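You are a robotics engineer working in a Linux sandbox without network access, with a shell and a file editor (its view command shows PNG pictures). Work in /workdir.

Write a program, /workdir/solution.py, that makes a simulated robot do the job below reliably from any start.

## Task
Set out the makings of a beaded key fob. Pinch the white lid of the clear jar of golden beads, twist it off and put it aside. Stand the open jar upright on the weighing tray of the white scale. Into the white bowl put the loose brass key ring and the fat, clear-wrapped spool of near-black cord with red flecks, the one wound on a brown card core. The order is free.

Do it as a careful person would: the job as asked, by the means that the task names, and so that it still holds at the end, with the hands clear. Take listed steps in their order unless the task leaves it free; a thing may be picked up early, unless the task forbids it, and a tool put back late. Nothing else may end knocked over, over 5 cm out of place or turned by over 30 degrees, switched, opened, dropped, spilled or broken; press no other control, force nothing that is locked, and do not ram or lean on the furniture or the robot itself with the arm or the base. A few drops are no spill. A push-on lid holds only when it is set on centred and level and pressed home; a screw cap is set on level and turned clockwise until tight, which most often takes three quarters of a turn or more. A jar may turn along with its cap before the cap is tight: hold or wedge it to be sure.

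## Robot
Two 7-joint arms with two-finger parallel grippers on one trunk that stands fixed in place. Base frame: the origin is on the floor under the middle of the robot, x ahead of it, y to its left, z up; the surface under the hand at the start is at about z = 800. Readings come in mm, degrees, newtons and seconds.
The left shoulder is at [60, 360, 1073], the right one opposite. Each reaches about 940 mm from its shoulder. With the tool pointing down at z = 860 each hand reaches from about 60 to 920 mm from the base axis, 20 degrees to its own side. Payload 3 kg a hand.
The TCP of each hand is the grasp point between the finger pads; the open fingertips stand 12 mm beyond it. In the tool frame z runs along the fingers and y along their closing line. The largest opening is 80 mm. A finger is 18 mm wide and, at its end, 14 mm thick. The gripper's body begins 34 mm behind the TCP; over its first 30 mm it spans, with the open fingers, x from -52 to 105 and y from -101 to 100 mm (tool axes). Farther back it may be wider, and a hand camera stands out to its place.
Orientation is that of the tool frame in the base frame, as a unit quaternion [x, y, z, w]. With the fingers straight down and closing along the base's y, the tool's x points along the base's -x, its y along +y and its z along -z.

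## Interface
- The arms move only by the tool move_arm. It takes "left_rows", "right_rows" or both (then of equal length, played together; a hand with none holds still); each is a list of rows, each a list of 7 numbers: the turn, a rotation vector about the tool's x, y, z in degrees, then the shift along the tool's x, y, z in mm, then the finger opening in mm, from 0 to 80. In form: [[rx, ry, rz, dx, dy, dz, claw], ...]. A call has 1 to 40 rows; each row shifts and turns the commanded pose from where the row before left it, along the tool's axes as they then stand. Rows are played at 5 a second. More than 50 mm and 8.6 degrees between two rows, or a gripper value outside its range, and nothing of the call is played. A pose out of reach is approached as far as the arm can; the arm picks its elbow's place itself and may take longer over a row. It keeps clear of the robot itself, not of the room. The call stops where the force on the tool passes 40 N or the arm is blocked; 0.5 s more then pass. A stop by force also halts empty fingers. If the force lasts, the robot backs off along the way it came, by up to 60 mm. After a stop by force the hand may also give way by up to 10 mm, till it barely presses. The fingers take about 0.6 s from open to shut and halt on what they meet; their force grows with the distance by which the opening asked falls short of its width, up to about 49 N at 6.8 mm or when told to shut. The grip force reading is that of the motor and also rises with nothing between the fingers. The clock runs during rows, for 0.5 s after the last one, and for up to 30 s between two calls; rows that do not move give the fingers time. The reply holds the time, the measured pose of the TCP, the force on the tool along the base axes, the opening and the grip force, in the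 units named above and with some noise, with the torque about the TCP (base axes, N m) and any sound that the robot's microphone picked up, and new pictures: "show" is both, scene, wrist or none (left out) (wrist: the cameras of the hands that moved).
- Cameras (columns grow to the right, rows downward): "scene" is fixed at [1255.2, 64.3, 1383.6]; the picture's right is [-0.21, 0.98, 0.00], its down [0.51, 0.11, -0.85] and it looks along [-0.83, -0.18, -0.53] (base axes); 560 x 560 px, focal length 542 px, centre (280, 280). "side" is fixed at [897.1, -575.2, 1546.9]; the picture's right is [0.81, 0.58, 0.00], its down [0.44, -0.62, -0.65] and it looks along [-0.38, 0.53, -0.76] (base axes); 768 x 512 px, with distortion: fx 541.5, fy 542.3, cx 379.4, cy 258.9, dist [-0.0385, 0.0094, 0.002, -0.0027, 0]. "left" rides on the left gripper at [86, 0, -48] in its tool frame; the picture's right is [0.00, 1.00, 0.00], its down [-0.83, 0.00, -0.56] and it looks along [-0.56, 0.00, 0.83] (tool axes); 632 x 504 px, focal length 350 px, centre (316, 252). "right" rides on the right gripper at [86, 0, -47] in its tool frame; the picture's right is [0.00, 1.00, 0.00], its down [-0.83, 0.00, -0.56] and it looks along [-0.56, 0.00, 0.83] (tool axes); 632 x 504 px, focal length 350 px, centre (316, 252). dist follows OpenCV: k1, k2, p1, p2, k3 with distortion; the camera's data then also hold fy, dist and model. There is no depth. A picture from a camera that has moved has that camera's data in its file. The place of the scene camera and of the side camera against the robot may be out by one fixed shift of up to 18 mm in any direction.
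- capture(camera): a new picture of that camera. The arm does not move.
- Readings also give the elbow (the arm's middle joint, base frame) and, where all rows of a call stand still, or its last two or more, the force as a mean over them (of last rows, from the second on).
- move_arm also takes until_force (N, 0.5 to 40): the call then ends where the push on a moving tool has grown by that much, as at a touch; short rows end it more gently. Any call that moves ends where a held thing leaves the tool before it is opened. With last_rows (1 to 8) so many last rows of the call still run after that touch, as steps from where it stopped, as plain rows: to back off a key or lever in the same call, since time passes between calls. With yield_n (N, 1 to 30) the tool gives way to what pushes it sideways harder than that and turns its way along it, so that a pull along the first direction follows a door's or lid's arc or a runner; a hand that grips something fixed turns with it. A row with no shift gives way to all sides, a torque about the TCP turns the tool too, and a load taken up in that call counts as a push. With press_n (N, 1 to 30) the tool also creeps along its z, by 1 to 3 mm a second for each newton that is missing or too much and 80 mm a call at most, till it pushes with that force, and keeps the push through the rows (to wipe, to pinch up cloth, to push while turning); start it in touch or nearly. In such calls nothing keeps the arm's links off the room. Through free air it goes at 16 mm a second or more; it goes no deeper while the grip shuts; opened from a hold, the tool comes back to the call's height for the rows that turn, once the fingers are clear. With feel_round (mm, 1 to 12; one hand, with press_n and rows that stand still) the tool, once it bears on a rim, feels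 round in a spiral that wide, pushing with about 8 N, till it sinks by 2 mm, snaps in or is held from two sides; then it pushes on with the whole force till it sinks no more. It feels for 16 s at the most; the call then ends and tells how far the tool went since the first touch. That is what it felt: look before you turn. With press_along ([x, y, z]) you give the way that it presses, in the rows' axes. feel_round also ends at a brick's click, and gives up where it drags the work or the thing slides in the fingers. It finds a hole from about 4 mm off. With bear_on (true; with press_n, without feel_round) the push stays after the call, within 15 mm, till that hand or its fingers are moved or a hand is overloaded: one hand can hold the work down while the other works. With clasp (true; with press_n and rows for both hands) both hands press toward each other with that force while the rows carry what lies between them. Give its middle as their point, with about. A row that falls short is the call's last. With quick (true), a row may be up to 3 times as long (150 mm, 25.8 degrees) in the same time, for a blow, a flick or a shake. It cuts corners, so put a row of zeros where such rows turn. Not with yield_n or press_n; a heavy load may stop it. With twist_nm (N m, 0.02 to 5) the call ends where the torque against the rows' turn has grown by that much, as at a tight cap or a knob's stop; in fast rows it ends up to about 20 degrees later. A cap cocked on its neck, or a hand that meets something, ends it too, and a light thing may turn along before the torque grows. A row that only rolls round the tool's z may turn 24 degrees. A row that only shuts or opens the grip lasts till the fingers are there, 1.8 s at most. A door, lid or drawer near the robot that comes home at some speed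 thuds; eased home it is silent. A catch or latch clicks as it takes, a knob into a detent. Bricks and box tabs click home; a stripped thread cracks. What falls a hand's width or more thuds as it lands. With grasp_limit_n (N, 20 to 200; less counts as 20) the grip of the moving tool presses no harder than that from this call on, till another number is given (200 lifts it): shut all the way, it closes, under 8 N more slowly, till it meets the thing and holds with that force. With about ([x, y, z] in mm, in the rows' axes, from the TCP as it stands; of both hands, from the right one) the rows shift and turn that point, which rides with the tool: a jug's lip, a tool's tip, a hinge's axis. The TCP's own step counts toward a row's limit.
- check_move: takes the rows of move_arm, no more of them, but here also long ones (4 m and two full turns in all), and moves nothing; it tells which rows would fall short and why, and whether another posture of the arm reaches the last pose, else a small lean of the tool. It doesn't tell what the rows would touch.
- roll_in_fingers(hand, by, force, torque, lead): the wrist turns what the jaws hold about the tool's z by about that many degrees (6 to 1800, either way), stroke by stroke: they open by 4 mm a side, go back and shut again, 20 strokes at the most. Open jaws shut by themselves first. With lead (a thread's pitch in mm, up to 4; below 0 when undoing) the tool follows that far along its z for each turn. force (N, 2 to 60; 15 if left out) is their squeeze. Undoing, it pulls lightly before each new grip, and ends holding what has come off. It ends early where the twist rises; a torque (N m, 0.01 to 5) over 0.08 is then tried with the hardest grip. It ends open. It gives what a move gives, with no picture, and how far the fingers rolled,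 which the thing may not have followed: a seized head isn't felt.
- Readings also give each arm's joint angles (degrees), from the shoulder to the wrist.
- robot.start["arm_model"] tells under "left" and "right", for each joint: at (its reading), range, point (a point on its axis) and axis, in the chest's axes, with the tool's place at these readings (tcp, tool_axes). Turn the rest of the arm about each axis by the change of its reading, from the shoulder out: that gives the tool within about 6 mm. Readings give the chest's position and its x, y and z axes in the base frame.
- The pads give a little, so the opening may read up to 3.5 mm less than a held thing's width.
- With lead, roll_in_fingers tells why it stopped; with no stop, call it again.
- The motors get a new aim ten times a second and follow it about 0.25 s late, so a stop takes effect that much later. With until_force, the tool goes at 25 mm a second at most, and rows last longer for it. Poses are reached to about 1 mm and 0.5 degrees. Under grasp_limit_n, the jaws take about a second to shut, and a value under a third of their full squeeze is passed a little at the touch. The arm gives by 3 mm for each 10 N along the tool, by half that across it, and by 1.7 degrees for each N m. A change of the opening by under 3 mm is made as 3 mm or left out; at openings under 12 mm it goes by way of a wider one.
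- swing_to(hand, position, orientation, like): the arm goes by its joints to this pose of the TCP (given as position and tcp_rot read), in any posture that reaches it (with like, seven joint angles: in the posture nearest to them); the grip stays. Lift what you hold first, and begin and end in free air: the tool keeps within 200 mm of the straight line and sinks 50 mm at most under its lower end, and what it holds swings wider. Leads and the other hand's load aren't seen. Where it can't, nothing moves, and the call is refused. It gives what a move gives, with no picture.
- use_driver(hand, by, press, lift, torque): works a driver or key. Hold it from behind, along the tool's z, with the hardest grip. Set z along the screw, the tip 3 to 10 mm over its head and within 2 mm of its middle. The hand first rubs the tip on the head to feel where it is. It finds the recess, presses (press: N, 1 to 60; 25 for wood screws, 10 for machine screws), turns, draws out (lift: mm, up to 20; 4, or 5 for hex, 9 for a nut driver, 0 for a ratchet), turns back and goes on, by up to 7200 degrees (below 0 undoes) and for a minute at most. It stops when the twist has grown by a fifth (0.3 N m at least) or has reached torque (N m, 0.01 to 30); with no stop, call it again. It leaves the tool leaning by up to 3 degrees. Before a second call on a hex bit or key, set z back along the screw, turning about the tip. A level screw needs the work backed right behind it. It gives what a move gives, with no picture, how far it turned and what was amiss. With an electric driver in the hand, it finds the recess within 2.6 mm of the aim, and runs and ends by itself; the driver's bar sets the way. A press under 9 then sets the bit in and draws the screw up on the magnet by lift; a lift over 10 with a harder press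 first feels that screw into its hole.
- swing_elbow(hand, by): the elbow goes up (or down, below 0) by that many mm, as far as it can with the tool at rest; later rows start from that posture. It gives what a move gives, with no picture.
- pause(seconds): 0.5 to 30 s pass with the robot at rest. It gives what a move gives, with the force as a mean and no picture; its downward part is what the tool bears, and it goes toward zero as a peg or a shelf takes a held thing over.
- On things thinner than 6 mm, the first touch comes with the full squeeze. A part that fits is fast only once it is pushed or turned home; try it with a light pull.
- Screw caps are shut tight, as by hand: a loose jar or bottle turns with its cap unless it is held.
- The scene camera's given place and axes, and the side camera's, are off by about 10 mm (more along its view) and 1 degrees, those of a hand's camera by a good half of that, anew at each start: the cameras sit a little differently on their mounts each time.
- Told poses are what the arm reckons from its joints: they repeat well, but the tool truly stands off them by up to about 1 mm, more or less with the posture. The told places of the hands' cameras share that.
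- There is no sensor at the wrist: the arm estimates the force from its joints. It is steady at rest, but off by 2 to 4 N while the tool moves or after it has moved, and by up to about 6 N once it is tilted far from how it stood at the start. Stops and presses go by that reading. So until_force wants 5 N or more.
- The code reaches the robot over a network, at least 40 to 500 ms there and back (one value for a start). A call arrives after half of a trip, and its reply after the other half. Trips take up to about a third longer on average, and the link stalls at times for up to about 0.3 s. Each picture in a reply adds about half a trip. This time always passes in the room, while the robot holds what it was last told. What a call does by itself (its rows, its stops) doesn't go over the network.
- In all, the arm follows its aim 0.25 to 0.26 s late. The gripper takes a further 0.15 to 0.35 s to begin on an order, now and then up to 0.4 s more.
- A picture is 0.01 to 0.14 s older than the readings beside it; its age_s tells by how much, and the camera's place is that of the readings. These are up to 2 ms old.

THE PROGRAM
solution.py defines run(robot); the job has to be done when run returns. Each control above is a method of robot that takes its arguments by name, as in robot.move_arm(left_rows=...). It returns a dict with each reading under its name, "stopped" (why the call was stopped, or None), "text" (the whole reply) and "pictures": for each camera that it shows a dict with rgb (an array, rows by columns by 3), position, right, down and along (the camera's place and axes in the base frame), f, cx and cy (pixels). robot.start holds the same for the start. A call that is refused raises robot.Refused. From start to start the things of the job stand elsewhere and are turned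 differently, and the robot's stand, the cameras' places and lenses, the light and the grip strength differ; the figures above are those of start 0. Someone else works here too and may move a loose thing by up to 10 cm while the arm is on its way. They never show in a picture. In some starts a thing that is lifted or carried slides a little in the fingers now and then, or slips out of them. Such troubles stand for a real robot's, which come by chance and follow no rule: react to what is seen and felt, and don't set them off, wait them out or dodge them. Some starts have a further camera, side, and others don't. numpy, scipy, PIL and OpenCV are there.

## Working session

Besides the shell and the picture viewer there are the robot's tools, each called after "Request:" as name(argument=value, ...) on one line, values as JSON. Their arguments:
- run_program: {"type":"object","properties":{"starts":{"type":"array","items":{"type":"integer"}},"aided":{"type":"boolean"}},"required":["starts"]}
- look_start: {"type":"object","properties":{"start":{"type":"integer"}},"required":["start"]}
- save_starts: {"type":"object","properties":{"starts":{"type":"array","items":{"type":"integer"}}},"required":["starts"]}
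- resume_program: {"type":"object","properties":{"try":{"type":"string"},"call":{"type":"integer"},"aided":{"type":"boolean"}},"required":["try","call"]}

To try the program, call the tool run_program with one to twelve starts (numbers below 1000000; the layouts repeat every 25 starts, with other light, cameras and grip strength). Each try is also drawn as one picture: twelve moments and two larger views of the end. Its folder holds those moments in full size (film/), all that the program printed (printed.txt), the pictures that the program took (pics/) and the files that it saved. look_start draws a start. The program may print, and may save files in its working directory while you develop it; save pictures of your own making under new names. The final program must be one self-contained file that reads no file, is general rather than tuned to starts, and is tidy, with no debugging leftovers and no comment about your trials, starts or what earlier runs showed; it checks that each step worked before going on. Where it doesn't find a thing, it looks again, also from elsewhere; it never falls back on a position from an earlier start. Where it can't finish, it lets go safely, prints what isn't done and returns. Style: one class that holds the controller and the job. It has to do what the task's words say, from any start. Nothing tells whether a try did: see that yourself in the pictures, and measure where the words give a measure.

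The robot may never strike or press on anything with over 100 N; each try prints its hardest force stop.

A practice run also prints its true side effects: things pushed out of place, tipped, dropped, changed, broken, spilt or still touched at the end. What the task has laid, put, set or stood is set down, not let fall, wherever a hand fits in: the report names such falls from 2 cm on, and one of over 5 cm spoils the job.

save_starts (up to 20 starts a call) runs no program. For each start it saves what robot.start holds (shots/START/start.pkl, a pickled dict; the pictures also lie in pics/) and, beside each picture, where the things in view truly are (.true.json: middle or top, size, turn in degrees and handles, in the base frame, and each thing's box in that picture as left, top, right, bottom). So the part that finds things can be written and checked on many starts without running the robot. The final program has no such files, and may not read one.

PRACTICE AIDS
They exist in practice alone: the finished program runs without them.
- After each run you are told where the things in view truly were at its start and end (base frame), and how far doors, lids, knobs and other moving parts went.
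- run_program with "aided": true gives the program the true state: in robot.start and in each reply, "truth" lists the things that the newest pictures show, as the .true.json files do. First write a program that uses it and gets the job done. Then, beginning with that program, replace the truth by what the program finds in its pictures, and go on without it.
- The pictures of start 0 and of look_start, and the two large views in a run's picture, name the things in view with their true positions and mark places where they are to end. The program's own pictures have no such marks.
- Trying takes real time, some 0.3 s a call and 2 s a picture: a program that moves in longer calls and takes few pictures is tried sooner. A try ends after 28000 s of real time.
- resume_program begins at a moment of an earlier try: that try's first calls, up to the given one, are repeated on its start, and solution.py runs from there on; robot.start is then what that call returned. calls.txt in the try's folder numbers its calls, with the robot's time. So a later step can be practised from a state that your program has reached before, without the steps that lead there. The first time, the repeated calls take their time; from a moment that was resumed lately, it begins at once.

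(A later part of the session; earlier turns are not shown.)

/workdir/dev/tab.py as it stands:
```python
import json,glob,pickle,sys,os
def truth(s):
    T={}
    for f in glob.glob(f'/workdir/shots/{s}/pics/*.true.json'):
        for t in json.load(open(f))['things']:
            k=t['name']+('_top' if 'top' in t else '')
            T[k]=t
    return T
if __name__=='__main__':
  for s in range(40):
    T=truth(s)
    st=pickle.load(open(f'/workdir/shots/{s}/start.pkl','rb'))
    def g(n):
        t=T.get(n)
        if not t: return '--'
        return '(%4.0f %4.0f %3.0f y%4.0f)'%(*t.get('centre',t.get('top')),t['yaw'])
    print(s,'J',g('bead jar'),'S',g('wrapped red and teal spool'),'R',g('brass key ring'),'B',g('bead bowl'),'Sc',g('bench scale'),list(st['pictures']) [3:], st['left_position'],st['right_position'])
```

```bash
cd /workdir && cat dev/x1.py; echo ------; cat dev/e5.py; echo -----; cat dev/e6.py; echo ----; cat dev/data.py; echo; cat runs/009_start49/log.txt | cut -c1-200
```

```text
def _tr(J, tag):
    rep = J.robot.r.capture(camera='right'); J.robot.calls += 1
    for t in rep['truth']:
        if 'teal' in t['name']: _say('TRUTH', tag, t); return np.array(t['centre'])
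def _main(J):
    R = RIGHT; J.offset[R] = np.array([-7., -2.5])
    c = _tr(J, 'start'); J.claw[R] = 0.
    for dx, dy in ((8, 25), (-25, 25), (-45, -9), (-36, -9), (52, -9)):
        xy = c[:2] + [dx, dy]
        J.move(R, [*xy, 870], J.down(90 if dy > 0 else 0))
        z = J.lower(R, xy, 818, J.down(90 if dy > 0 else 0)); _say('PROBE', dx, dy, z)
        J.rise(R, 880); c = _tr(J, 'after')
    for yaw in (130,):
        J.claw[R] = 80.
        J.move(R, [c[0] + 8, c[1] - 9, 896], J.down(yaw)); J.look(R)
    J.move(R, [c[0] + 8, c[1] - 9, 896], J.down(60))
    for o in (80., 66.):
        J.claw[R] = o; xy = c[:2] + [8, -9]
        J.move(R, [*xy, 896], J.down(0)); J.look(R)
        J.lower(R, xy, 820, J.down(0)); J.look(R); _tr(J, 'low')
        J.fingers(R, 0); J.look(R); _tr(J, 'shut')
        J.fingers(R, 60); J.rise(R, 896); c = _tr(J, 'left')
------
from data import *
import core, itertools, collections, sys, time
from types import SimpleNamespace as NS
from scipy.spatial.transform import Rotation as Rot
np.set_printoptions(suppress=True,linewidth=200,precision=2)
names=sys.argv[1].split(',')
def target(n,T):
    jar,lid=T.get('bead jar'),T.get('bead jar lid')
    closed=jar and lid and np.linalg.norm(np.subtract(jar['centre'],lid['centre'])-[0,0,-43])<6
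    if n=='closed jar': return (jar['centre'][:2],896,26) if closed and jar['centre'][2]<850 else None
    if n=='open jar': return (jar['centre'][:2],jar['centre'][2]+31,26) if jar and lid and not closed else None
    if n=='lid': return (lid['centre'][:2],815,26) if lid and lid['centre'][2]<815 else None
    if n=='bowl': return (T['bead bowl']['centre'][:2],846,54) if 'bead bowl' in T else None
    if n=='ring': return (T['brass key ring']['centre'][:2],802,14) if 'brass key ring' in T and T['brass key ring']['centre'][2]<805 else None
    if n=='spool': return (np.add(T[SP]['centre'][:2],[8,-9]),818,40) if SP in T and T[SP]['centre'][2]<825 else None
    if n=='scale': return (np.add(T['bench scale']['centre'][:2],[18,0]),818,100) if 'bench scale' in T else None
res=collections.defaultdict(lambda:collections.defaultdict(list)); run=None
for d in itertools.chain(starts(),snaps('00[78]*')):
    if d['run']!=run: J=core.KeyFobJob(NS(start={})); run=d['run']
    if d['tag'] not in('start','survey','lid','open','bowl','ring','final','liddown','scale','spool','onscale','lidoff2','ringover','spoolover','ringin','spoolin'): continue
    T=d['truth']; v=J.study(d['cam'],d['pic'],Rot.identity())
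    if 'bench scale' in T: J.seen['scale']=NS(xy=np.add(T['bench scale']['centre'][:2],[18,0]))
    for n in names:
        t=target(n,T); f=getattr(J,'find_'+n.replace(' ','_'))
        close=t is not None and n!='scale' and v.eye[2]<1060 and np.linalg.norm(np.subtract(d['pose'][0][:2],t[0]))<30
        got=next(f(v,J.around(t[0],30),1.0) if close else f(v,core.AREA,2.0),None)
        vis=t is not None and J.rings(v,t[0],t[1],[t[2]+8]).seen.mean()>(.6 if close else .95)
        e=np.linalg.norm(got.xy-t[0]) if got and t else None
        k='ok' if e is not None and e<25 else 'FP' if got else 'FN' if vis else 'none'
        res[n][k].append((d['name'],round(e,1)) if k=='ok' else (d['name'],np.round(got.xy-T['bench scale']['centre'][:2]).tolist()) if got else d['name'])
for n in names:
    r=res[n]; print(n,'ok',len(r['ok']),'err',np.percentile([e for _,e in r['ok']],[50,95,100]),'\n  FN',r['FN'],'\n  FP',r['FP'])
-----
from data import *
import itertools, collections, sys, types
from types import SimpleNamespace as NS
from scipy.spatial.transform import Rotation as Rot
src=open('core.py').read().replace("            if merit > best and","""            _d=dark[cut]&bar(yaw,60,28)
            _o=[body[cut][bar(yaw,60,40)&~bar(yaw,60,26)].mean(), plan.seen[cut][surround].mean()]
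            DBG.append((plan.xy[i,j],merit,score[i,j],room,cord_share,core_share,np.median(plan.blue[cut][_d]) if _d.any() else 9,np.median(plan.red[cut][_d]) if _d.any() else 9,*_o,plan.seen[cut][bar(yaw, 84, 32)].mean(),yaw))
            if merit > best and""")
core=types.ModuleType('c'); core.DBG=[]; exec(src,core.__dict__)
pos=[];neg=[];run=None
for d in itertools.chain(starts(),snaps(sys.argv[1])):
    if d['run']!=run: J=core.KeyFobJob(NS(start={})); run=d['run']
    if d['tag'] not in('start','survey','lid','open','bowl','ring','final','liddown','spool'): continue
    T=d['truth']; v=J.study(d['cam'],d['pic'],Rot.identity())
    core.DBG.clear(); J.find_spool(v,core.AREA,2.0)
    t=np.add(T[SP]['centre'][:2],[8,-9]) if SP in T else np.add(T['bench scale']['centre'][:2],[59,-530])
    for c in core.DBG:
        e=np.linalg.norm(c[0]-t)
        if c[-2]<.8: continue
        if e<26: pos.append((d['name'],c[0]-T['bench scale']['centre'][:2],c[1:]))
        elif e>50: neg.append((d['name'],c[0]-T['bench scale']['centre'][:2],c[1:]))
pickle.dump((pos,neg),open('/tmp/e6.pkl','wb'))
np.set_printoptions(suppress=True,linewidth=200,precision=2)
print('merit score room cord core blue red flank surseen seen yaw')
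P=np.array([p[2] for p in pos]); print(len(P)); print(np.percentile(P,[0,5,50,95,100],axis=0))
for p in sorted(pos,key=lambda p:p[2][0])[:12]: print(p[0],p[1],np.array(p[2]))
print('neg')
for p in sorted([p for p in neg if p[2][3]>.15],key=lambda p:-p[2][0])[:22]: print(p[0],p[1],np.array(p[2]))
----
import pickle,glob,json,os,numpy as np
from tab import truth
SP='wrapped red and teal spool'
def starts():
    for s in range(200):
        f=f'/workdir/shots/{s}/start.pkl'
        if not os.path.exists(f): continue
        st=pickle.load(open(f,'rb'))
        T={}
        for q in (s%25, s%25+25, s):
            T.update(truth(q))
        for c in ('left','right'):
            yield dict(pic=st['pictures'][c],cam=c,truth=T,name=f's{s}{c[0]}',tag='start',run=f's{s}')
def snaps(pat='*',tag='*'):
    for f in sorted(glob.glob(f'/workdir/runs/{pat}/snap_*_{tag}.pkl')):
        d=pickle.load(open(f,'rb'))
        if d['cam'] not in('left','right'): continue
        d['run']=f.split('/')[-2]; d['tag']=f[:-4].split('_')[-1]
        d['name']=d['run'].replace('_start','/')+':'+os.path.basename(f)[5:8]+d['cam'][0]+d['tag']
        yield d
def project(pic,P):
    d=np.asarray(P,float)-pic['position']
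    w=d@pic['along']
    return np.stack([pic['cx']+pic['f']*(d@pic['right'])/w,pic['cy']+pic['f']*(d@pic['down'])/w],-1)

#1 1.2 l clear_hands.release.fingers 2 [592.9, 181.9, 1146.6] [0, 0, 0] F [-0.2, -0.1, 0.0] o 80.0 0.1 
#2 3.8 l park.travel.move 8 [439.7, 460.2, 1129.3] [0, 0, 0] F [1.2, -0.5, 0.9] o 80.0 0.1 
#3 5.2 r clear_hands.release.fingers 2 [443.3, -277.7, 1115.0] [0, 0, 0] F [-0.1, 0.2, 1.1] o 80.0 0.1 
#4 7.2 r park.travel.move 5 [439.4, -480.2, 1129.5] [0, 0, 0] F [1.2, 0.5, 1.0] o 80.0 0.2 
#5 10.2 r map_bench.travel.move 6 [520.0, -231.4, 1129.8] [0, 0, 0] F [1.4, 0.0, -1.0] o 80.0 0.0 
#6 look r
      spot ['right', 'closed jar'] -> {'xy': [599.39, -267.69], 'z': 896.0, 'yaw': 0.0} 
      spot ['right', 'spool'] -> {'xy': [724.0, -290.0], 'z': 836.0, 'yaw': -10.0, 'upright': False, 'merit': 1.89} 
      spot ['right', 'bowl'] -> {'xy': [665.6, 38.0], 'z': 846.0, 'yaw': 0.0} 
#7 13.5 r sight.travel.move 6 [599.8, -268.3, 956.3] [0, 0, 40] F [1.2, -0.8, 0.9] o 80.0 0.0 
#8 look r
      spot ['right', 'closed jar'] -> {'xy': [600.23, -271.71], 'z': 896.0, 'yaw': 0.0} 
#9 17.6 r sight.travel.move 11 [600.4, -271.7, 955.8] [0, 0, -40] F [1.3, 0.9, 0.4] o 80.0 0.2 
#10 look r
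      spot ['right', 'closed jar'] -> {'xy': [601.01, -266.42], 'z': 896.0, 'yaw': 0.0} 
#11 21.1 r sight.travel.move 5 [603.5, -267.5, 955.6] [0, 0, 0] F [3.1, 0.0, -1.1] o 80.0 0.1 
#12 look r
      spot ['right', 'closed jar'] -> {'xy': [603.04, -268.72], 'z': 896.0, 'yaw': 0.0} 
      calibrate ['right', 'closed jar'] -> None [-4.1 -0.6]
      free_place [] -> [ 612. -119.] 
      spot ['right', 'closed jar'] -> {'xy': [603.06, -268.77], 'z': 896.0, 'yaw': 0.0} 
#13 25.8 r loosen_lid.pinch_lid.lower 14 [603.2, -269.1, 893.1] [0, 0, 0] F [1.5, 1.0, 0.5] o 80.0 0.1 
#14 28.3 r pinch_lid.grip.fingers 2 [603.2, -269.0, 893.3] [0, 0, 0] F [1.5, 1.1, 0.4] o 50.0 36.2 
#15 30.1 r loosen_lid.rise.move 3 [603.5, -269.1, 953.8] [0, 0, 0] F [2.1, -1.1, -0.9] o 50.0 35.5 
#16 32.9 r put_lid_aside.loosen_lid.move 9 [612.1, -161.8, 971.1] [36, -18, 24] F [2.6, -1.1, -1.8] o 50.0 35.5 
#17 37.0 l put_lid_aside.loosen_lid.move 15 [613.3, -65.0, 965.9] [0, -50, -90] F [0.5, 2.4, 0.6] o 80.0 0.1 
#18 39.4 l put_lid_aside.loosen_lid.move 7 [611.9, -118.0, 919.9] [0, -50, -90] F [0.3, 2.7, 0.0] o 80.0 0.1 
#19 41.7 l loosen_lid.grip.fingers 2 [612.0, -117.9, 919.8] [0, -50, -90] F [0.8, 3.2, 0.2] o 57.9 36.0 
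#20 46.7 r achieve.put_lid_aside.loosen_lid 20 [611.9, -163.1, 971.4] [-35, -19, 156] F [2.0, 0.0, -4.1] o 50.0 36.2 
#21 48.5 l loosen_lid.release.fingers 2 [611.2, -118.0, 919.8] [0, -50, -90] F [0.1, 3.1, 0.5] o 80.0 0.0 
#22 50.3 l put_lid_aside.loosen_lid.move 3 [612.1, -34.7, 990.6] [0, -50, -90] F [-0.7, 2.5, 0.3] o 80.0 0.2 
#23 54.0 l park.travel.move 13 [439.8, 459.5, 1130.7] [0, 0, 0] F [0.9, -0.2, 1.0] o 80.0 0.1 
#24 60.6 r put_lid_aside.loosen_lid.move 27 [611.7, -118.6, 923.0] [0, 0, 0] F [1.6, -0.3, 0.3] o 50.0 35.9 
#25 63.9 r loosen_lid.stand.lower 15 [612.6, -119.1, 894.9] [0, 0, 0] F [1.2, -0.3, 1.2] o 50.0 35.9 stopped in row 12 (right hand): the force on the tool changed by as much as was asked; the
#26 65.7 r stand.release.fingers 2 [612.6, -119.1, 895.0] [0, 0, 0] F [1.3, -0.2, 1.1] o 71.1 0.1 
#27 67.1 r stand.rise.move 2 [611.8, -119.2, 954.1] [0, 0, 0] F [1.4, 0.0, -0.8] o 71.1 0.0 
#28 look r
      spot ['right', 'closed jar'] -> {'xy': [611.26, -118.83], 'z': 896.0, 'yaw': 0.0} 
#29 71.8 r pinch_lid.lower.move 14 [612.4, -119.3, 955.3] [0, 0, -110] F [2.1, 0.0, -0.5] o 80.0 0.1 
#30 75.6 r unscrew_lid.pinch_lid.lower 14 [611.3, -119.0, 892.2] [0, 0, -110] F [1.6, -1.0, 0.3] o 80.0 0.0 
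#31 78.1 r pinch_lid.grip.fingers 2 [611.3, -118.8, 892.1] [0, 0, -110] F [1.5, -0.8, 0.3] o 50.0 35.7 
#32 86.7 r achieve.put_lid_aside.unscrew_lid 38 [614.4, -116.6, 893.9] [-1, 0, 142] F [0.7, -0.1, 26.2] o 49.9 35.9 
#33 88.1 r put_lid_aside.unscrew_lid.move 2 [607.8, -121.0, 922.0] [0, 0, 142] F [2.5, -0.5, -0.3] o 49.9 35.3 
#34 89.3 r put_lid_aside.unscrew_lid.move 1 [611.6, -118.7, 938.3] [0, 0, 142] F [0.4, -0.9, -1.6] o 49.9 35.2 
#35 look r
      spot ['right', 'open jar'] -> {'xy': [612.26, -115.81], 'z': 877.0, 'yaw': -20.0} 
      free_place [] -> [ 612. -389.] 
#36 96.0 r put_lid_aside.travel.move 24 [612.4, -389.5, 938.0] [0, 0, 0] F [2.4, 1.4, -0.4] o 49.9 36.0 
#37 97.7 r achieve.put_lid_aside.move 3 [612.6, -389.0, 870.0] [0, 0, 0] F [2.1, -0.3, 0.5] o 49.9 35.3 
#38 102.3 r put_lid_aside.stand.lower 21 [611.3, -388.2, 812.2] [0, 0, 0] F [0.7, 1.0, -0.3] o 49.9 36.3 stopped in row 18 (right hand): the force on the tool changed by as much as was asked; the
#39 104.2 r stand.release.fingers 2 [611.3, -388.3, 812.2] [0, 0, 0] F [0.6, 1.1, -0.2] o 71.9 0.1 
#40 105.6 r stand.rise.move 2 [611.0, -388.2, 871.7] [0, 0, 0] F [1.8, -0.9, -0.4] o 71.9 0.1 
#41 108.0 r search.travel.move 7 [519.4, -429.8, 1130.5] [0, 0, 0] F [2.2, 0.0, -0.4] o 71.9 0.1 
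#42 look r
      spot ['right', 'lid'] -> {'xy': [611.78, -389.42], 'z': 815.0, 'yaw': 0.0} 
#43 110.4 r park.travel.move 3 [439.9, -480.3, 1129.5] [0, 0, 0] F [3.3, -0.2, 0.6] o 79.9 0.1 
#44 112.7 l search.travel.move 6 [519.0, 229.4, 1130.0] [0, 0, 0] F [1.0, 1.3, 0.2] o 80.0 0.1 
#45 look l
      spot ['left', 'scale'] -> {'xy': [675.0, 242.5], 'z': 818.0, 'yaw': 0.0} 
      spot ['left', 'open jar'] -> None 
#46 116.5 l sight.travel.move 10 [611.4, -116.6, 939.0] [0, 0, 40] F [-0.3, 2.2, 0.9] o 80.0 0.0 
#47 look l
      spot ['left', 'open jar'] -> {'xy': [614.18, -119.77], 'z': 877.0, 'yaw': -20.0} 
#48 120.3 l sight.travel.move 10 [615.0, -118.9, 936.0] [0, 0, -40] F [0.4, 0.4, 0.7] o 80.0 0.1 
#49 look l
      spot ['left', 'open jar'] -> {'xy': [610.25, -116.74], 'z': 877.0, 'yaw': -20.0} 
#50 122.8 l sight.travel.move 3 [613.7, -116.8, 937.8] [0, 0, -20] F [0.9, 0.2, -0.2] o 80.0 0.1 
#51 look l
      spot ['left', 'open jar'] -> {'xy': [614.02, -115.82], 'z': 877.0, 'yaw': -20.0} 
      calibrate ['left', 'open jar'] -> None [-2.4  3.1]
      spot ['left', 'open jar'] -> {'xy': [614.02, -115.75], 'z': 877.0, 'yaw': -20.0} 
#52 127.9 l stand_jar_on_scale.carry_jar.lower 16 [614.3, -115.9, 864.8] [0, 0, -20] F [1.6, 0.2, 1.3] o 80.0 0.0 
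#53 130.2 l carry_jar.grip.fingers 2 [614.3, -115.9, 864.9] [0, 0, -20] F [1.7, 0.4, 1.2] o 58.6 35.8 
#54 131.8 l carry_jar.rise.move 3 [614.3, -115.2, 924.0] [0, 0, -20] F [0.5, 1.0, -1.5] o 58.6 36.1 
#55 135.8 l carry_jar.travel.move 15 [674.6, 241.9, 922.7] [0, 0, 0] F [0.3, 0.2, -0.4] o 58.6 36.0 
#56 139.9 l carry_jar.stand.lower 17 [676.2, 243.0, 882.9] [0, 0, 0] F [1.1, 0.5, 0.9] o 58.6 35.7 stopped in row 16 (left hand): the force on the tool changed by as much as was asked; the 
#57 141.7 l stand.release.fingers 2 [676.2, 243.0, 882.9] [0, 0, 0] F [1.2, 0.4, 1.1] o 79.6 0.0 
#58 143.2 l stand.rise.move 2 [675.0, 243.5, 942.2] [0, 0, 0] F [0.4, 0.0, 1.0] o 79.6 0.1 
#59 145.3 l search.travel.move 6 [521.1, 230.1, 1130.4] [0, 0, 0] F [0.4, 1.2, -0.4] o 79.6 0.0 
#60 look l
      spot ['left', 'scale'] -> {'xy': [678.0, 245.5], 'z': 818.0, 'yaw': 0.0} 
      spot ['left', 'open jar'] -> {'xy': [671.93, 246.49], 'z': 895.0, 'yaw': -20.0} 
#61 148.4 l park.travel.move 6 [439.4, 460.2, 1130.4] [0, 0, 0] F [0.1, -0.1, 0.5] o 79.6 0.1 
#62 153.2 r sight.travel.move 15 [665.2, 37.1, 906.4] [0, 0, 0] F [2.1, 0.3, -1.1] o 79.9 0.0 
#63 look r
      spot ['right', 'bowl'] -> {'xy': [670.48, 47.06], 'z': 846.0, 'yaw': 0.0} 
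      bowl_contents [] -> (0.0, 0.0) 
#64 157.0 r search.travel.move 10 [520.7, -230.8, 1128.6] [0, 0, 0] F [1.3, -0.2, 0.4] o 79.9 0.0 
#65 look r
      spot ['right', 'ring'] -> {'xy': [662.0, -38.0], 'z': 802.0, 'yaw': 84.31} 
#66 161.6 r sight.travel.move 13 [661.6, -38.3, 861.7] [0, 0, 84] F [2.4, 0.0, 0.1] o 47.9 0.0 
#67 look r
      spot ['right', 'ring'] -> {'xy': [664.0, -32.0], 'z': 802.0, 'yaw': 85.32} 
#68 164.4 r put_ring_in_bowl.lower.move 1 [663.7, -31.8, 860.7] [0, 0, 86] F [1.5, -0.9, -0.8] o 47.9 0.1 
#69 168.7 r achieve.put_ring_in_bowl.lower 17 [664.4, -31.6, 812.2] [0, 0, 86] F [1.3, 0.4, 1.3] o 48.0 0.1 stopped in row 16 (right hand): the force on the tool changed by as much as was asked; the
#70 169.9 r run.achieve.put_ring_in_bowl 1 [664.8, -31.5, 813.1] [0, 0, 86] F [1.0, 0.3, 0.9] o 47.9 0.0 
#71 171.7 r put_ring_in_bowl.grip.fingers 2 [664.8, -31.6, 813.0] [0, 0, 86] F [1.0, 0.2, 0.9] o 24.1 36.0 
#72 173.3 r lay_in_bowl.rise.move 3 [664.2, -31.9, 866.4] [0, 0, 85] F [0.7, 0.4, -1.3] o 24.1 35.9 
#73 177.3 r sight.travel.move 15 [670.7, 47.4, 866.7] [0, 0, 0] F [1.3, -0.5, -0.3] o 24.1 36.2 
#74 look r
      spot ['right', 'bowl'] -> {'xy': [670.34, 48.14], 'z': 846.0, 'yaw': 0.0} 
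#75 181.0 r put_ring_in_bowl.lay_in_bowl.lower 9 [671.0, 46.9, 827.3] [0, 0, 0] F [2.3, 0.0, 1.3] o 24.1 36.4 
#76 183.0 r lay_in_bowl.release.fingers 2 [670.9, 46.9, 827.3] [0, 0, 0] F [2.3, 0.0, 1.3] o 33.1 0.0 
#77 184.5 r lay_in_bowl.rise.move 2 [670.6, 46.9, 905.8] [0, 0, 0] F [1.2, 0.6, 1.0] o 33.1 0.1 
#78 look r
      spot ['right', 'bowl'] -> {'xy': [670.46, 48.17], 'z': 846.0, 'yaw': 0.0} 
      bowl_contents [] -> (0.09320175438596491, 0.0006944444444444445) 
      spot ['right', 'bowl'] -> {'xy': [670.45, 48.22], 'z': 846.0, 'yaw': 0.0} 
      bowl_contents [] -> (0.09100877192982457, 0.0006944444444444445) 
#79 189.0 r search.travel.move 9 [650.7, -228.6, 1129.5] [0, 0, 0] F [1.8, -0.6, -0.9] o 79.6 0.1 
#80 look r
      spot ['right', 'spool'] -> {'xy': [726.0, -288.0], 'z': 836.0, 'yaw': 0.0, 'upright': False, 'merit': 2.07} 
#81 192.9 r sight.travel.move 6 [726.7, -288.1, 897.0] [0, 0, 0] F [1.0, 0.5, 0.8] o 65.6 0.1 
#82 look r
      spot ['right', 'spool'] -> {'xy': [731.0, -290.0], 'z': 836.0, 'yaw': -5.0, 'upright': False, 'merit': 1.91} 
#83 195.2 r put_spool_in_bowl.lower.move 1 [730.8, -290.0, 897.3] [0, 0, -5] F [1.2, 0.4, 0.4] o 65.6 0.1 
#84 199.8 r achieve.put_spool_in_bowl.lower 17 [731.1, -291.2, 824.5] [0, 0, -5] F [0.2, -0.6, 0.7] o 65.6 0.0 stopped in row 17 (right hand): the force on the tool changed by as much as was asked; th
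#85 201.6 r achieve.put_spool_in_bowl.lower 3 [730.9, -289.2, 824.0] [0, 0, -5] F [1.1, -0.1, -0.5] o 65.6 0.1 stopped in row 3 (right hand): the force on the tool changed by as much as was asked; the
#86 203.6 r put_spool_in_bowl.grip.fingers 2 [730.5, -289.1, 824.3] [0, 0, -5] F [0.8, 0.2, 0.9] o 0.0 28.1 
PRINT Trouble: the fingers closed to 0 mm, which is not the spool.
#87 205.1 l clear_hands.release.fingers 2 [439.7, 459.7, 1130.2] [0, 0, 0] F [-1.1, 0.7, 0.0] o 79.6 0.0 
#88 206.9 r clear_hands.release.fingers 2 [730.6, -289.2, 824.2] [0, 0, -5] F [0.4, 0.4, 0.9] o 20.0 0.1 
#89 208.7 r clear_hands.rise.move 4 [729.8, -289.8, 959.1] [0, 0, -5] F [1.4, 0.1, -0.2] o 20.0 0.1 
#90 211.7 r park.travel.move 9 [439.2, -480.6, 1129.0] [0, 0, 0] F [1.0, -0.2, 0.7] o 80.0 0.1 
#91 215.9 r sight.travel.move 15 [669.7, 49.4, 906.2] [0, 0, 0] F [2.3, 0.0, 0.8] o 80.0 0.1 
#92 look r
      spot ['right', 'bowl'] -> {'xy': [670.58, 48.23], 'z': 846.0, 'yaw': 0.0} 
      bowl_contents [] -> (0.09210526315789473, 0.0020833333333333333) 
#93 219.5 r search.travel.move 9 [649.0, -229.8, 1130.1] [0, 0, 0] F [1.4, 1.0, -0.7] o 80.0 0.0 
#94 look r
      spot ['right', 'spool'] -> {'xy': [736.0, -360.0], 'z': 836.0, 'yaw': -10.0, 'upright': False, 'merit': 2.09} 
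#95 222.9 r sight.travel.move 7 [736.8, -361.6, 897.9] [0, 0, -10] F [1.8, -0.2, 0.4] o 66.0 0.0 
#96 look r
      spot ['right', 'spool'] -> {'xy': [737.0, -365.0], 'z': 836.0, 'yaw': -10.0, 'upright': False, 'merit': 1.97} 
#97 225.0 r put_spool_in_bowl.lower.move 1 [737.1, -364.8, 897.5] [0, 0, -10] F [1.5, 0.4, 0.3] o 66.0 0.0 
#98 229.7 r achieve.put_spool_in_bowl.lower 17 [737.6, -365.6, 824.6] [0, 0, -10] F [1.7, 0.4, 1.4] o 66.0 0.0 stopped in row 17 (right hand): the force on the tool changed by as much as was asked; th
#99 231.5 r achieve.put_spool_in_bowl.lower 3 [737.3, -364.6, 824.6] [0, 0, -10] F [2.7, 0.7, 2.2] o 66.0 0.2 stopped in row 3 (right hand): the force on the tool changed by as much as was asked; the 
#100 233.9 r put_spool_in_bowl.grip.fingers 2 [737.0, -364.2, 824.6] [0, 0, -10] F [2.4, 0.7, 1.6] o 36.5 36.4 
#101 235.5 r lay_in_bowl.rise.move 3 [735.9, -363.9, 882.0] [0, 0, -10] F [0.5, -0.1, -1.2] o 36.5 36.3 
#102 239.9 r sight.travel.move 17 [671.1, 47.1, 881.7] [0, 0, 0] F [1.3, -1.2, -2.0] o 36.5 35.9 
#103 look r
      spot ['right', 'bowl'] -> {'xy': [670.44, 48.1], 'z': 846.0, 'yaw': 0.0} 
#104 243.9 r put_spool_in_bowl.lay_in_bowl.lower 19 [670.0, 49.6, 849.6] [0, 0, 0] F [1.2, 0.4, 0.7] o 36.4 35.7 stopped in row 11 (right hand): the force on the tool changed by as much as was asked; 
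#105 246.0 r put_spool_in_bowl.lay_in_bowl.lower 12 [671.0, 48.4, 848.6] [0, 0, 0] F [2.5, 0.5, 0.3] o 36.4 36.1 stopped in row 5 (right hand): the force on the tool changed by as much as was asked; t
#106 247.6 r lay_in_bowl.release.fingers 2 [670.9, 48.4, 848.6] [0, 0, 0] F [2.5, -0.3, 0.0] o 45.4 0.1 
#107 249.0 r lay_in_bowl.rise.move 2 [671.1, 47.5, 905.0] [0, 0, 0] F [1.7, 1.4, -1.0] o 45.4 0.1 
#108 look r
      spot ['right', 'bowl'] -> {'xy': [672.62, 48.32], 'z': 846.0, 'yaw': 0.0} 
      bowl_contents [] -> (0.02412280701754386, 0.3527777777777778) 
#109 253.5 r search.travel.move 13 [518.6, -430.0, 1129.6] [0, 0, 0] F [2.2, 0.6, -0.4] o 80.0 0.1 
#110 look r
      spot ['right', 'lid'] -> {'xy': [611.77, -389.41], 'z': 815.0, 'yaw': 0.0} 
#111 256.0 r park.travel.move 3 [439.8, -479.3, 1129.3] [0, 0, 0] F [2.9, 1.4, -0.4] o 80.0 0.0 
#112 258.2 l search.travel.move 6 [519.7, 228.6, 1130.2] [0, 0, 0] F [-0.9, 0.4, 0.0] o 79.6 0.0 
#113 look l
      spot ['left', 'scale'] -> {'xy': [678.0, 245.5], 'z': 818.0, 'yaw': 0.0} 
      spot ['left', 'open jar'] -> {'xy': [671.95, 247.4], 'z': 895.0, 'yaw': -20.0} 
#114 261.2 l park.travel.move 6 [440.4, 461.8, 1129.6] [0, 0, 0] F [0.1, -0.2, -0.2] o 79.6 0.0 
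#115 265.3 r sight.travel.move 15 [672.4, 47.9, 903.7] [0, 0, 0] F [2.1, 0.5, 1.0] o 80.0 0.1 
#116 look r
      spot ['right', 'bowl'] -> {'xy': [672.77, 48.52], 'z': 846.0, 'yaw': 0.0} 
      bowl_contents [] -> (0.025219298245614034, 0.3486111111111111) 
      spot ['right', 'bowl'] -> {'xy': [672.86, 48.62], 'z': 846.0, 'yaw': 0.0} 
      bowl_contents [] -> (0.02631578947368421, 0.35555555555555557) 
#117 267.7 l clear_hands.release.fingers 2 [440.6, 461.2, 1129.2] [0, 0, 0] F [-0.5, -0.1, 0.0] o 79.6 0.1 
#118 269.1 r clear_hands.release.fingers 2 [672.5, 47.6, 903.8] [0, 0, 0] F [2.1, 0.5, 1.0] o 80.0 0.1 
#119 270.5 r clear_hands.rise.move 2 [671.9, 47.6, 960.5] [0, 0, 0] F [1.7, 0.1, -1.8] o 80.0 0.0 
#120 274.5 r park.travel.move 14 [439.5, -480.1, 1128.1] [0, 0, 0] F [2.6, -0.2, -1.5] o 80.0 0.1 
PRINT Done: the lid twisted off and put aside
PRINT Done: the open jar on the scale
PRINT Done: the key ring in the bowl
PRINT Done: the spool in the bowl
```

```bash
cd /workdir/dev && grep -n "spool" ../runs/009_start45/log.txt | cut -c1-170 | head -30; grep -n "spool'" ../runs/009_start56/log.txt | cut -c1-170; python3 vw.py 009_start49:80,82,96,103,108,94
```

```text
8:      spot ['right', 'spool'] -> {'xy': [668.0, -288.0], 'z': 836.0, 'yaw': 0.0, 'upright': False, 'merit': 2.02} 
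141:      spot ['right', 'spool'] -> {'xy': [676.0, -292.0], 'z': 836.0, 'yaw': 0.0, 'upright': False, 'merit': 2.01} 
144:      spot ['right', 'spool'] -> {'xy': [680.0, -289.0], 'z': 836.0, 'yaw': 5.0, 'upright': False, 'merit': 1.68} 
145:#102 175.9 r put_spool_in_bowl.lower.move 1 [679.6, -288.0, 896.7] [0, 0, 5] F [-1.5, 0.5, 0.8] o 66.0 0.0 
146:#103 179.8 r achieve.put_spool_in_bowl.lower 17 [680.5, -290.0, 818.8] [0, 0, 5] F [-1.9, -0.3, 1.4] o 66.0 0.1 
147:#104 181.7 r put_spool_in_bowl.grip.fingers 2 [681.3, -289.7, 822.5] [0, 0, 5] F [-1.4, -0.1, 6.9] o 35.9 44.2 
153:#109 189.3 r put_spool_in_bowl.lay_in_bowl.lower 18 [592.9, 45.4, 848.6] [0, 0, 0] F [-0.9, -0.3, 1.6] o 35.9 43.9 stopped in row 7 (right hand): the force on the too
154:#110 190.6 r put_spool_in_bowl.lay_in_bowl.lower 13 [593.6, 46.0, 848.3] [0, 0, 0] F [-0.3, 0.2, 1.6] o 35.9 43.4 stopped in row 4 (right hand): the force on the tool
182:PRINT Done: the spool in the bowl
8:      spot ['right', 'spool'] -> {'xy': [674.0, -296.0], 'z': 836.0, 'yaw': 0.0, 'upright': False, 'merit': 2.0} 
228:      spot ['right', 'spool'] -> {'xy': [678.0, -286.0], 'z': 836.0, 'yaw': 0.0, 'upright': False, 'merit': 2.0} 
231:      spot ['right', 'spool'] -> {'xy': [678.0, -292.0], 'z': 836.0, 'yaw': -5.0, 'upright': False, 'merit': 1.78} 
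```

View /tmp/a.png

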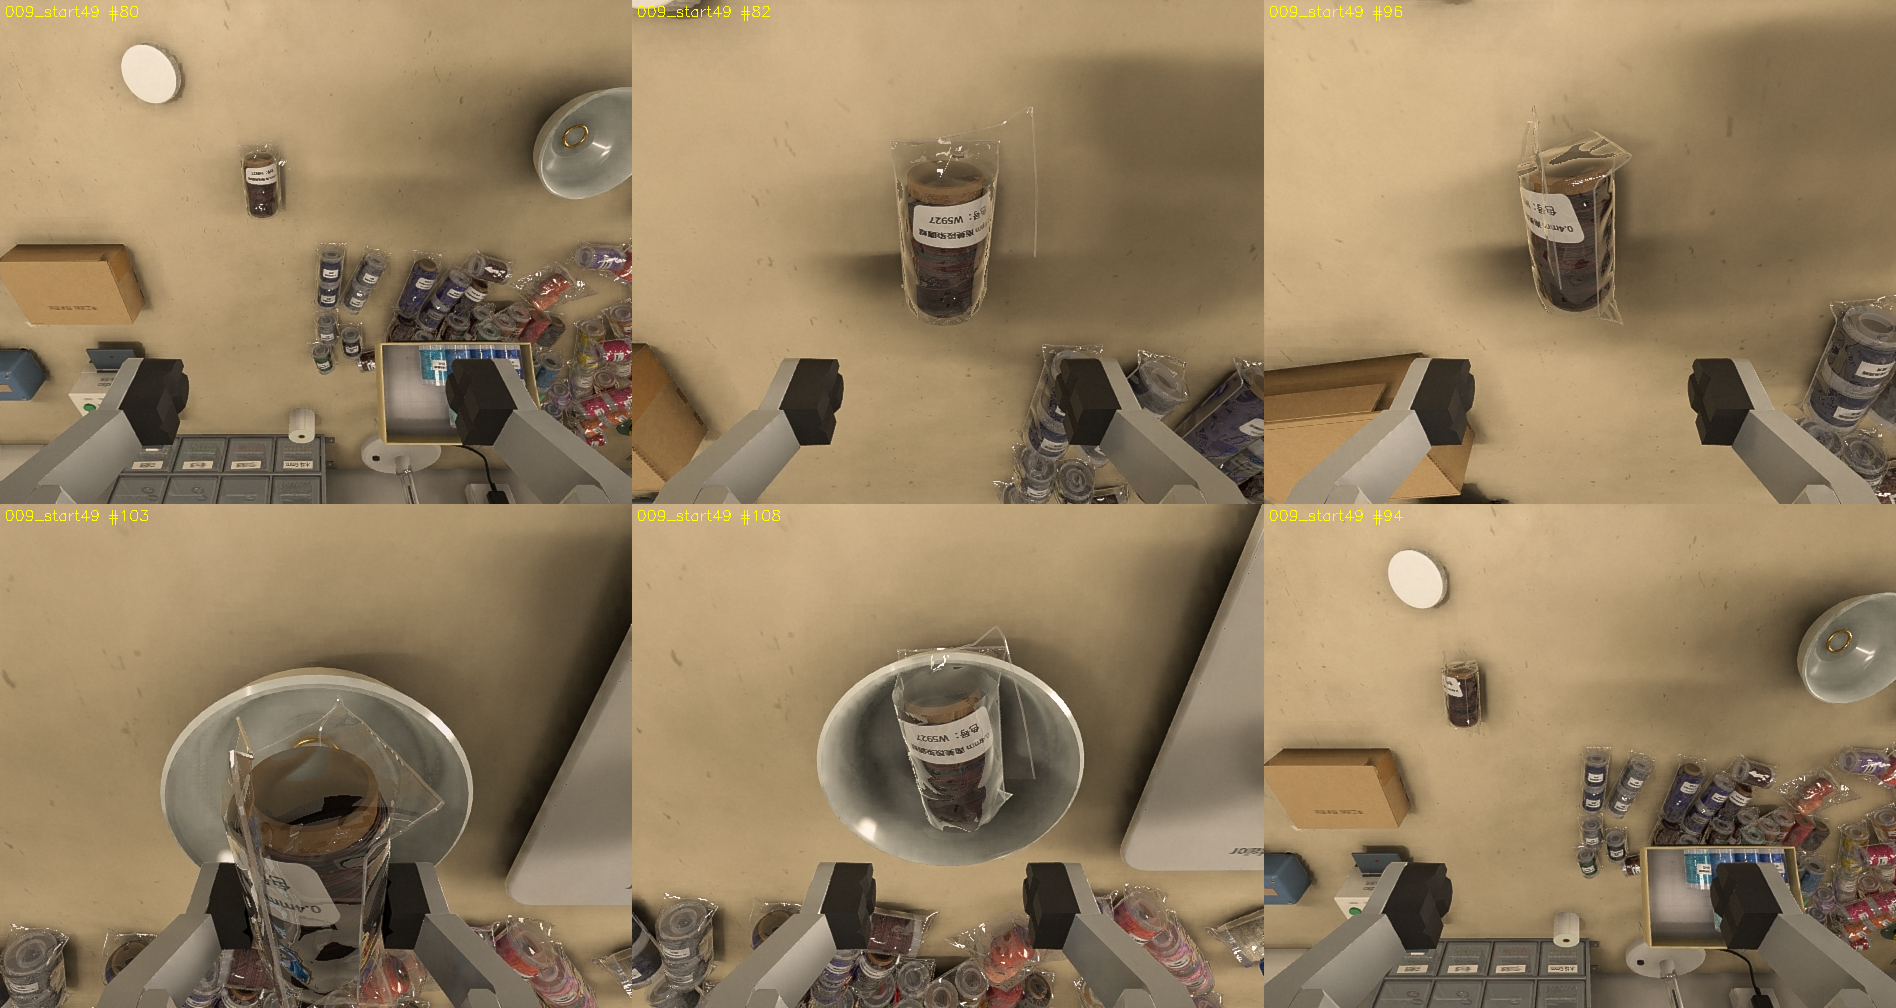

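```bash
cd /workdir/dev && grep -n -i -A22 "def .*spool" aided1.py | head -70; grep -n "TRUTH\|PROBE" ../runs/010_start45/log.txt | cut -c1-250
```

```text
1:TRUTH start {'name': 'wrapped red and teal spool', 'centre': [661.0, -281.0, 818.0], 'size': [56.0, 37.0, 90.0], 'yaw': -90.0, 'tilt': 90, 'foot_top_z': [800.0, 837.0]}
4:PROBE 8 25 817.2
6:TRUTH after {'name': 'wrapped red and teal spool', 'centre': [661.0, -295.0, 811.0], 'size': [56.0, 37.0, 90.0], 'yaw': -84.0, 'tilt': 90, 'foot_top_z': [778.0, 844.0]}
10:PROBE -25 25 824.7
12:TRUTH after {'name': 'wrapped red and teal spool', 'centre': [659.0, -297.0, 811.0], 'size': [56.0, 37.0, 90.0], 'yaw': -82.0, 'tilt': 90, 'foot_top_z': [778.0, 845.0]}
15:PROBE -45 -9 818.2
17:TRUTH after {'name': 'wrapped red and teal spool', 'centre': [663.0, -284.0, 811.0], 'size': [56.0, 37.0, 90.0], 'yaw': -80.0, 'tilt': 90, 'foot_top_z': [778.0, 845.0]}
21:PROBE -36 -9 820.1
23:TRUTH after {'name': 'wrapped red and teal spool', 'centre': [680.0, -258.0, 811.0], 'size': [56.0, 37.0, 90.0], 'yaw': -40.0, 'tilt': 90, 'foot_top_z': [778.0, 844.0]}
26:PROBE 52 -9 818.5
28:TRUTH after {'name': 'wrapped red and teal spool', 'centre': [680.0, -258.0, 811.0], 'size': [56.0, 37.0, 90.0], 'yaw': -40.0, 'tilt': 90, 'foot_top_z': [778.0, 844.0]}
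36:TRUTH low {'name': 'wrapped red and teal spool', 'centre': [682.0, -260.0, 811.0], 'size': [56.0, 37.0, 90.0], 'yaw': -43.0, 'tilt': 90, 'foot_top_z': [778.0, 844.0]}
39:TRUTH shut {'name': 'wrapped red and teal spool', 'centre': [686.0, -263.0, 812.0], 'size': [56.0, 37.0, 90.0], 'yaw': -50.0, 'tilt': 90, 'foot_top_z': [780.0, 845.0]}
42:TRUTH left {'name': 'wrapped red and teal spool', 'centre': [685.0, -261.0, 811.0], 'size': [56.0, 37.0, 90.0], 'yaw': -50.0, 'tilt': 90, 'foot_top_z': [778.0, 844.0]}
47:TRUTH low {'name': 'wrapped red and teal spool', 'centre': [687.0, -264.0, 811.0], 'size': [56.0, 37.0, 90.0], 'yaw': -53.0, 'tilt': 90, 'foot_top_z': [778.0, 844.0]}
50:TRUTH shut {'name': 'wrapped red and teal spool', 'centre': [687.0, -267.0, 812.0], 'size': [56.0, 37.0, 90.0], 'yaw': -56.0, 'tilt': 90, 'foot_top_z': [779.0, 845.0]}
53:TRUTH left {'name': 'wrapped red and teal spool', 'centre': [686.0, -266.0, 811.0], 'size': [56.0, 37.0, 90.0], 'yaw': -57.0, 'tilt': 90, 'foot_top_z': [778.0, 845.0]}
```

```bash
cd /workdir/dev && grep -n -i "spool\|SP\b" aided1.py | head -30; grep -n -A25 "spool" aided1.py | tail -42
```

```text
56:SP = 'wrapped red and teal spool'
62:        for k in ('bead jar', 'bead jar lid', SP, 'brass key ring', 'bead bowl', 'bench scale'):
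93:                clear = min(np.linalg.norm(q-bowl)-55, np.linalg.norm(q-s.xy(SP))-45, np.linalg.norm(q-s.xy('brass key ring'))-15)
115:        if np.linalg.norm(L - s.xy(SP)) < 110: L = np.array([sc[0]-85, L[1]])
155:        s.hover('right', SP, 960, 0, 'spool')
156:        yaw = (s.T[SP]['yaw'] + 90 + 90) % 180 - 90
157:        p = s.hover('right', SP, 890, yaw, 'spool')
158:        s.go('right', [*p, 820], step=15); s.snap('right', 'spoollow')
160:        s.up('right', 900); s.snap('right', 'spoolheld')
161:        q = s.hover('right', 'bead bowl', 915, 0, 'spoolover')
163:        s.go('right', [*q, 820], step=4, until_force=6); s.snap('right', 'spoolset')
165:        s.up('right', 930, 25); s.snap('right', 'spoolin')
58-class Job(Ctl):
59-    def snap(s, cam, tag=''):
60-        old = {k: v.get('centre') for k, v in s.T.items()}
61-        rep = Ctl.snap(s, cam, tag)
62-        for k in ('bead jar', 'bead jar lid', SP, 'brass key ring', 'bead bowl', 'bench scale'):
63-            if k in s.T and old.get(k) is not None and np.linalg.norm(np.subtract(old[k], s.T[k]['centre'])) > 1.5:
64-                print('      %s: %s -> %s yaw %s tilt %s' % (k, old[k], s.T[k]['centre'], s.T[k]['yaw'], s.T[k]['tilt']))
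65-        return rep
66-    def xy(s, n): return np.array(s.T[n]['centre'][:2])
67-    def hover(s, h, n, z, yaw, tag):
68-        for i in range(3):
69-            p = s.xy(n)
70-            s.go(h, [*p, z], down(yaw))
71-            s.snap(h, tag)
72-            if np.linalg.norm(p - s.xy(n)) < 2: break
73-        return s.xy(n)
74-    def shut(s, h): s.raw(h, [[0]*7]*2)
75-    def open(s, h, w): s.raw(h, [[0]*6+[w]]*2)
76-    def up(s, h, z, step=15):
77-        p = s.pose(h)[0]; s.go(h, [p[0], p[1], z], step=step)
78-    def job(s):
79-        s.go('left', [540, 220, 1130], down(0)); s.snap('left', 'survey')
80-        s.go('right', [540, -230, 1130], down(0)); s.snap('right', 'survey')
81-        s.go('left', [480, 330, 1130], down(0))
--
155:        s.hover('right', SP, 960, 0, 'spool')
156-        yaw = (s.T[SP]['yaw'] + 90 + 90) % 180 - 90
157:        p = s.hover('right', SP, 890, yaw, 'spool')
158:        s.go('right', [*p, 820], step=15); s.snap('right', 'spoollow')
159-        s.shut('right')
160:        s.up('right', 900); s.snap('right', 'spoolheld')
161:        q = s.hover('right', 'bead bowl', 915, 0, 'spoolover')
162-        s.go('right', [*q, 860], step=20)
163:        s.go('right', [*q, 820], step=4, until_force=6); s.snap('right', 'spoolset')
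164-        s.open('right', s.st['right_opening']+12)
165:        s.up('right', 930, 25); s.snap('right', 'spoolin')
166-        s.go('right', [540, -230, 1130], down(0), 80); s.snap('right', 'final')
167-        s.go('left', [540, 220, 1130], down(0)); s.snap('left', 'final')
168-
169-def run(robot):
170-    np.set_printoptions(suppress=True)
171-    Job(robot).job()
```

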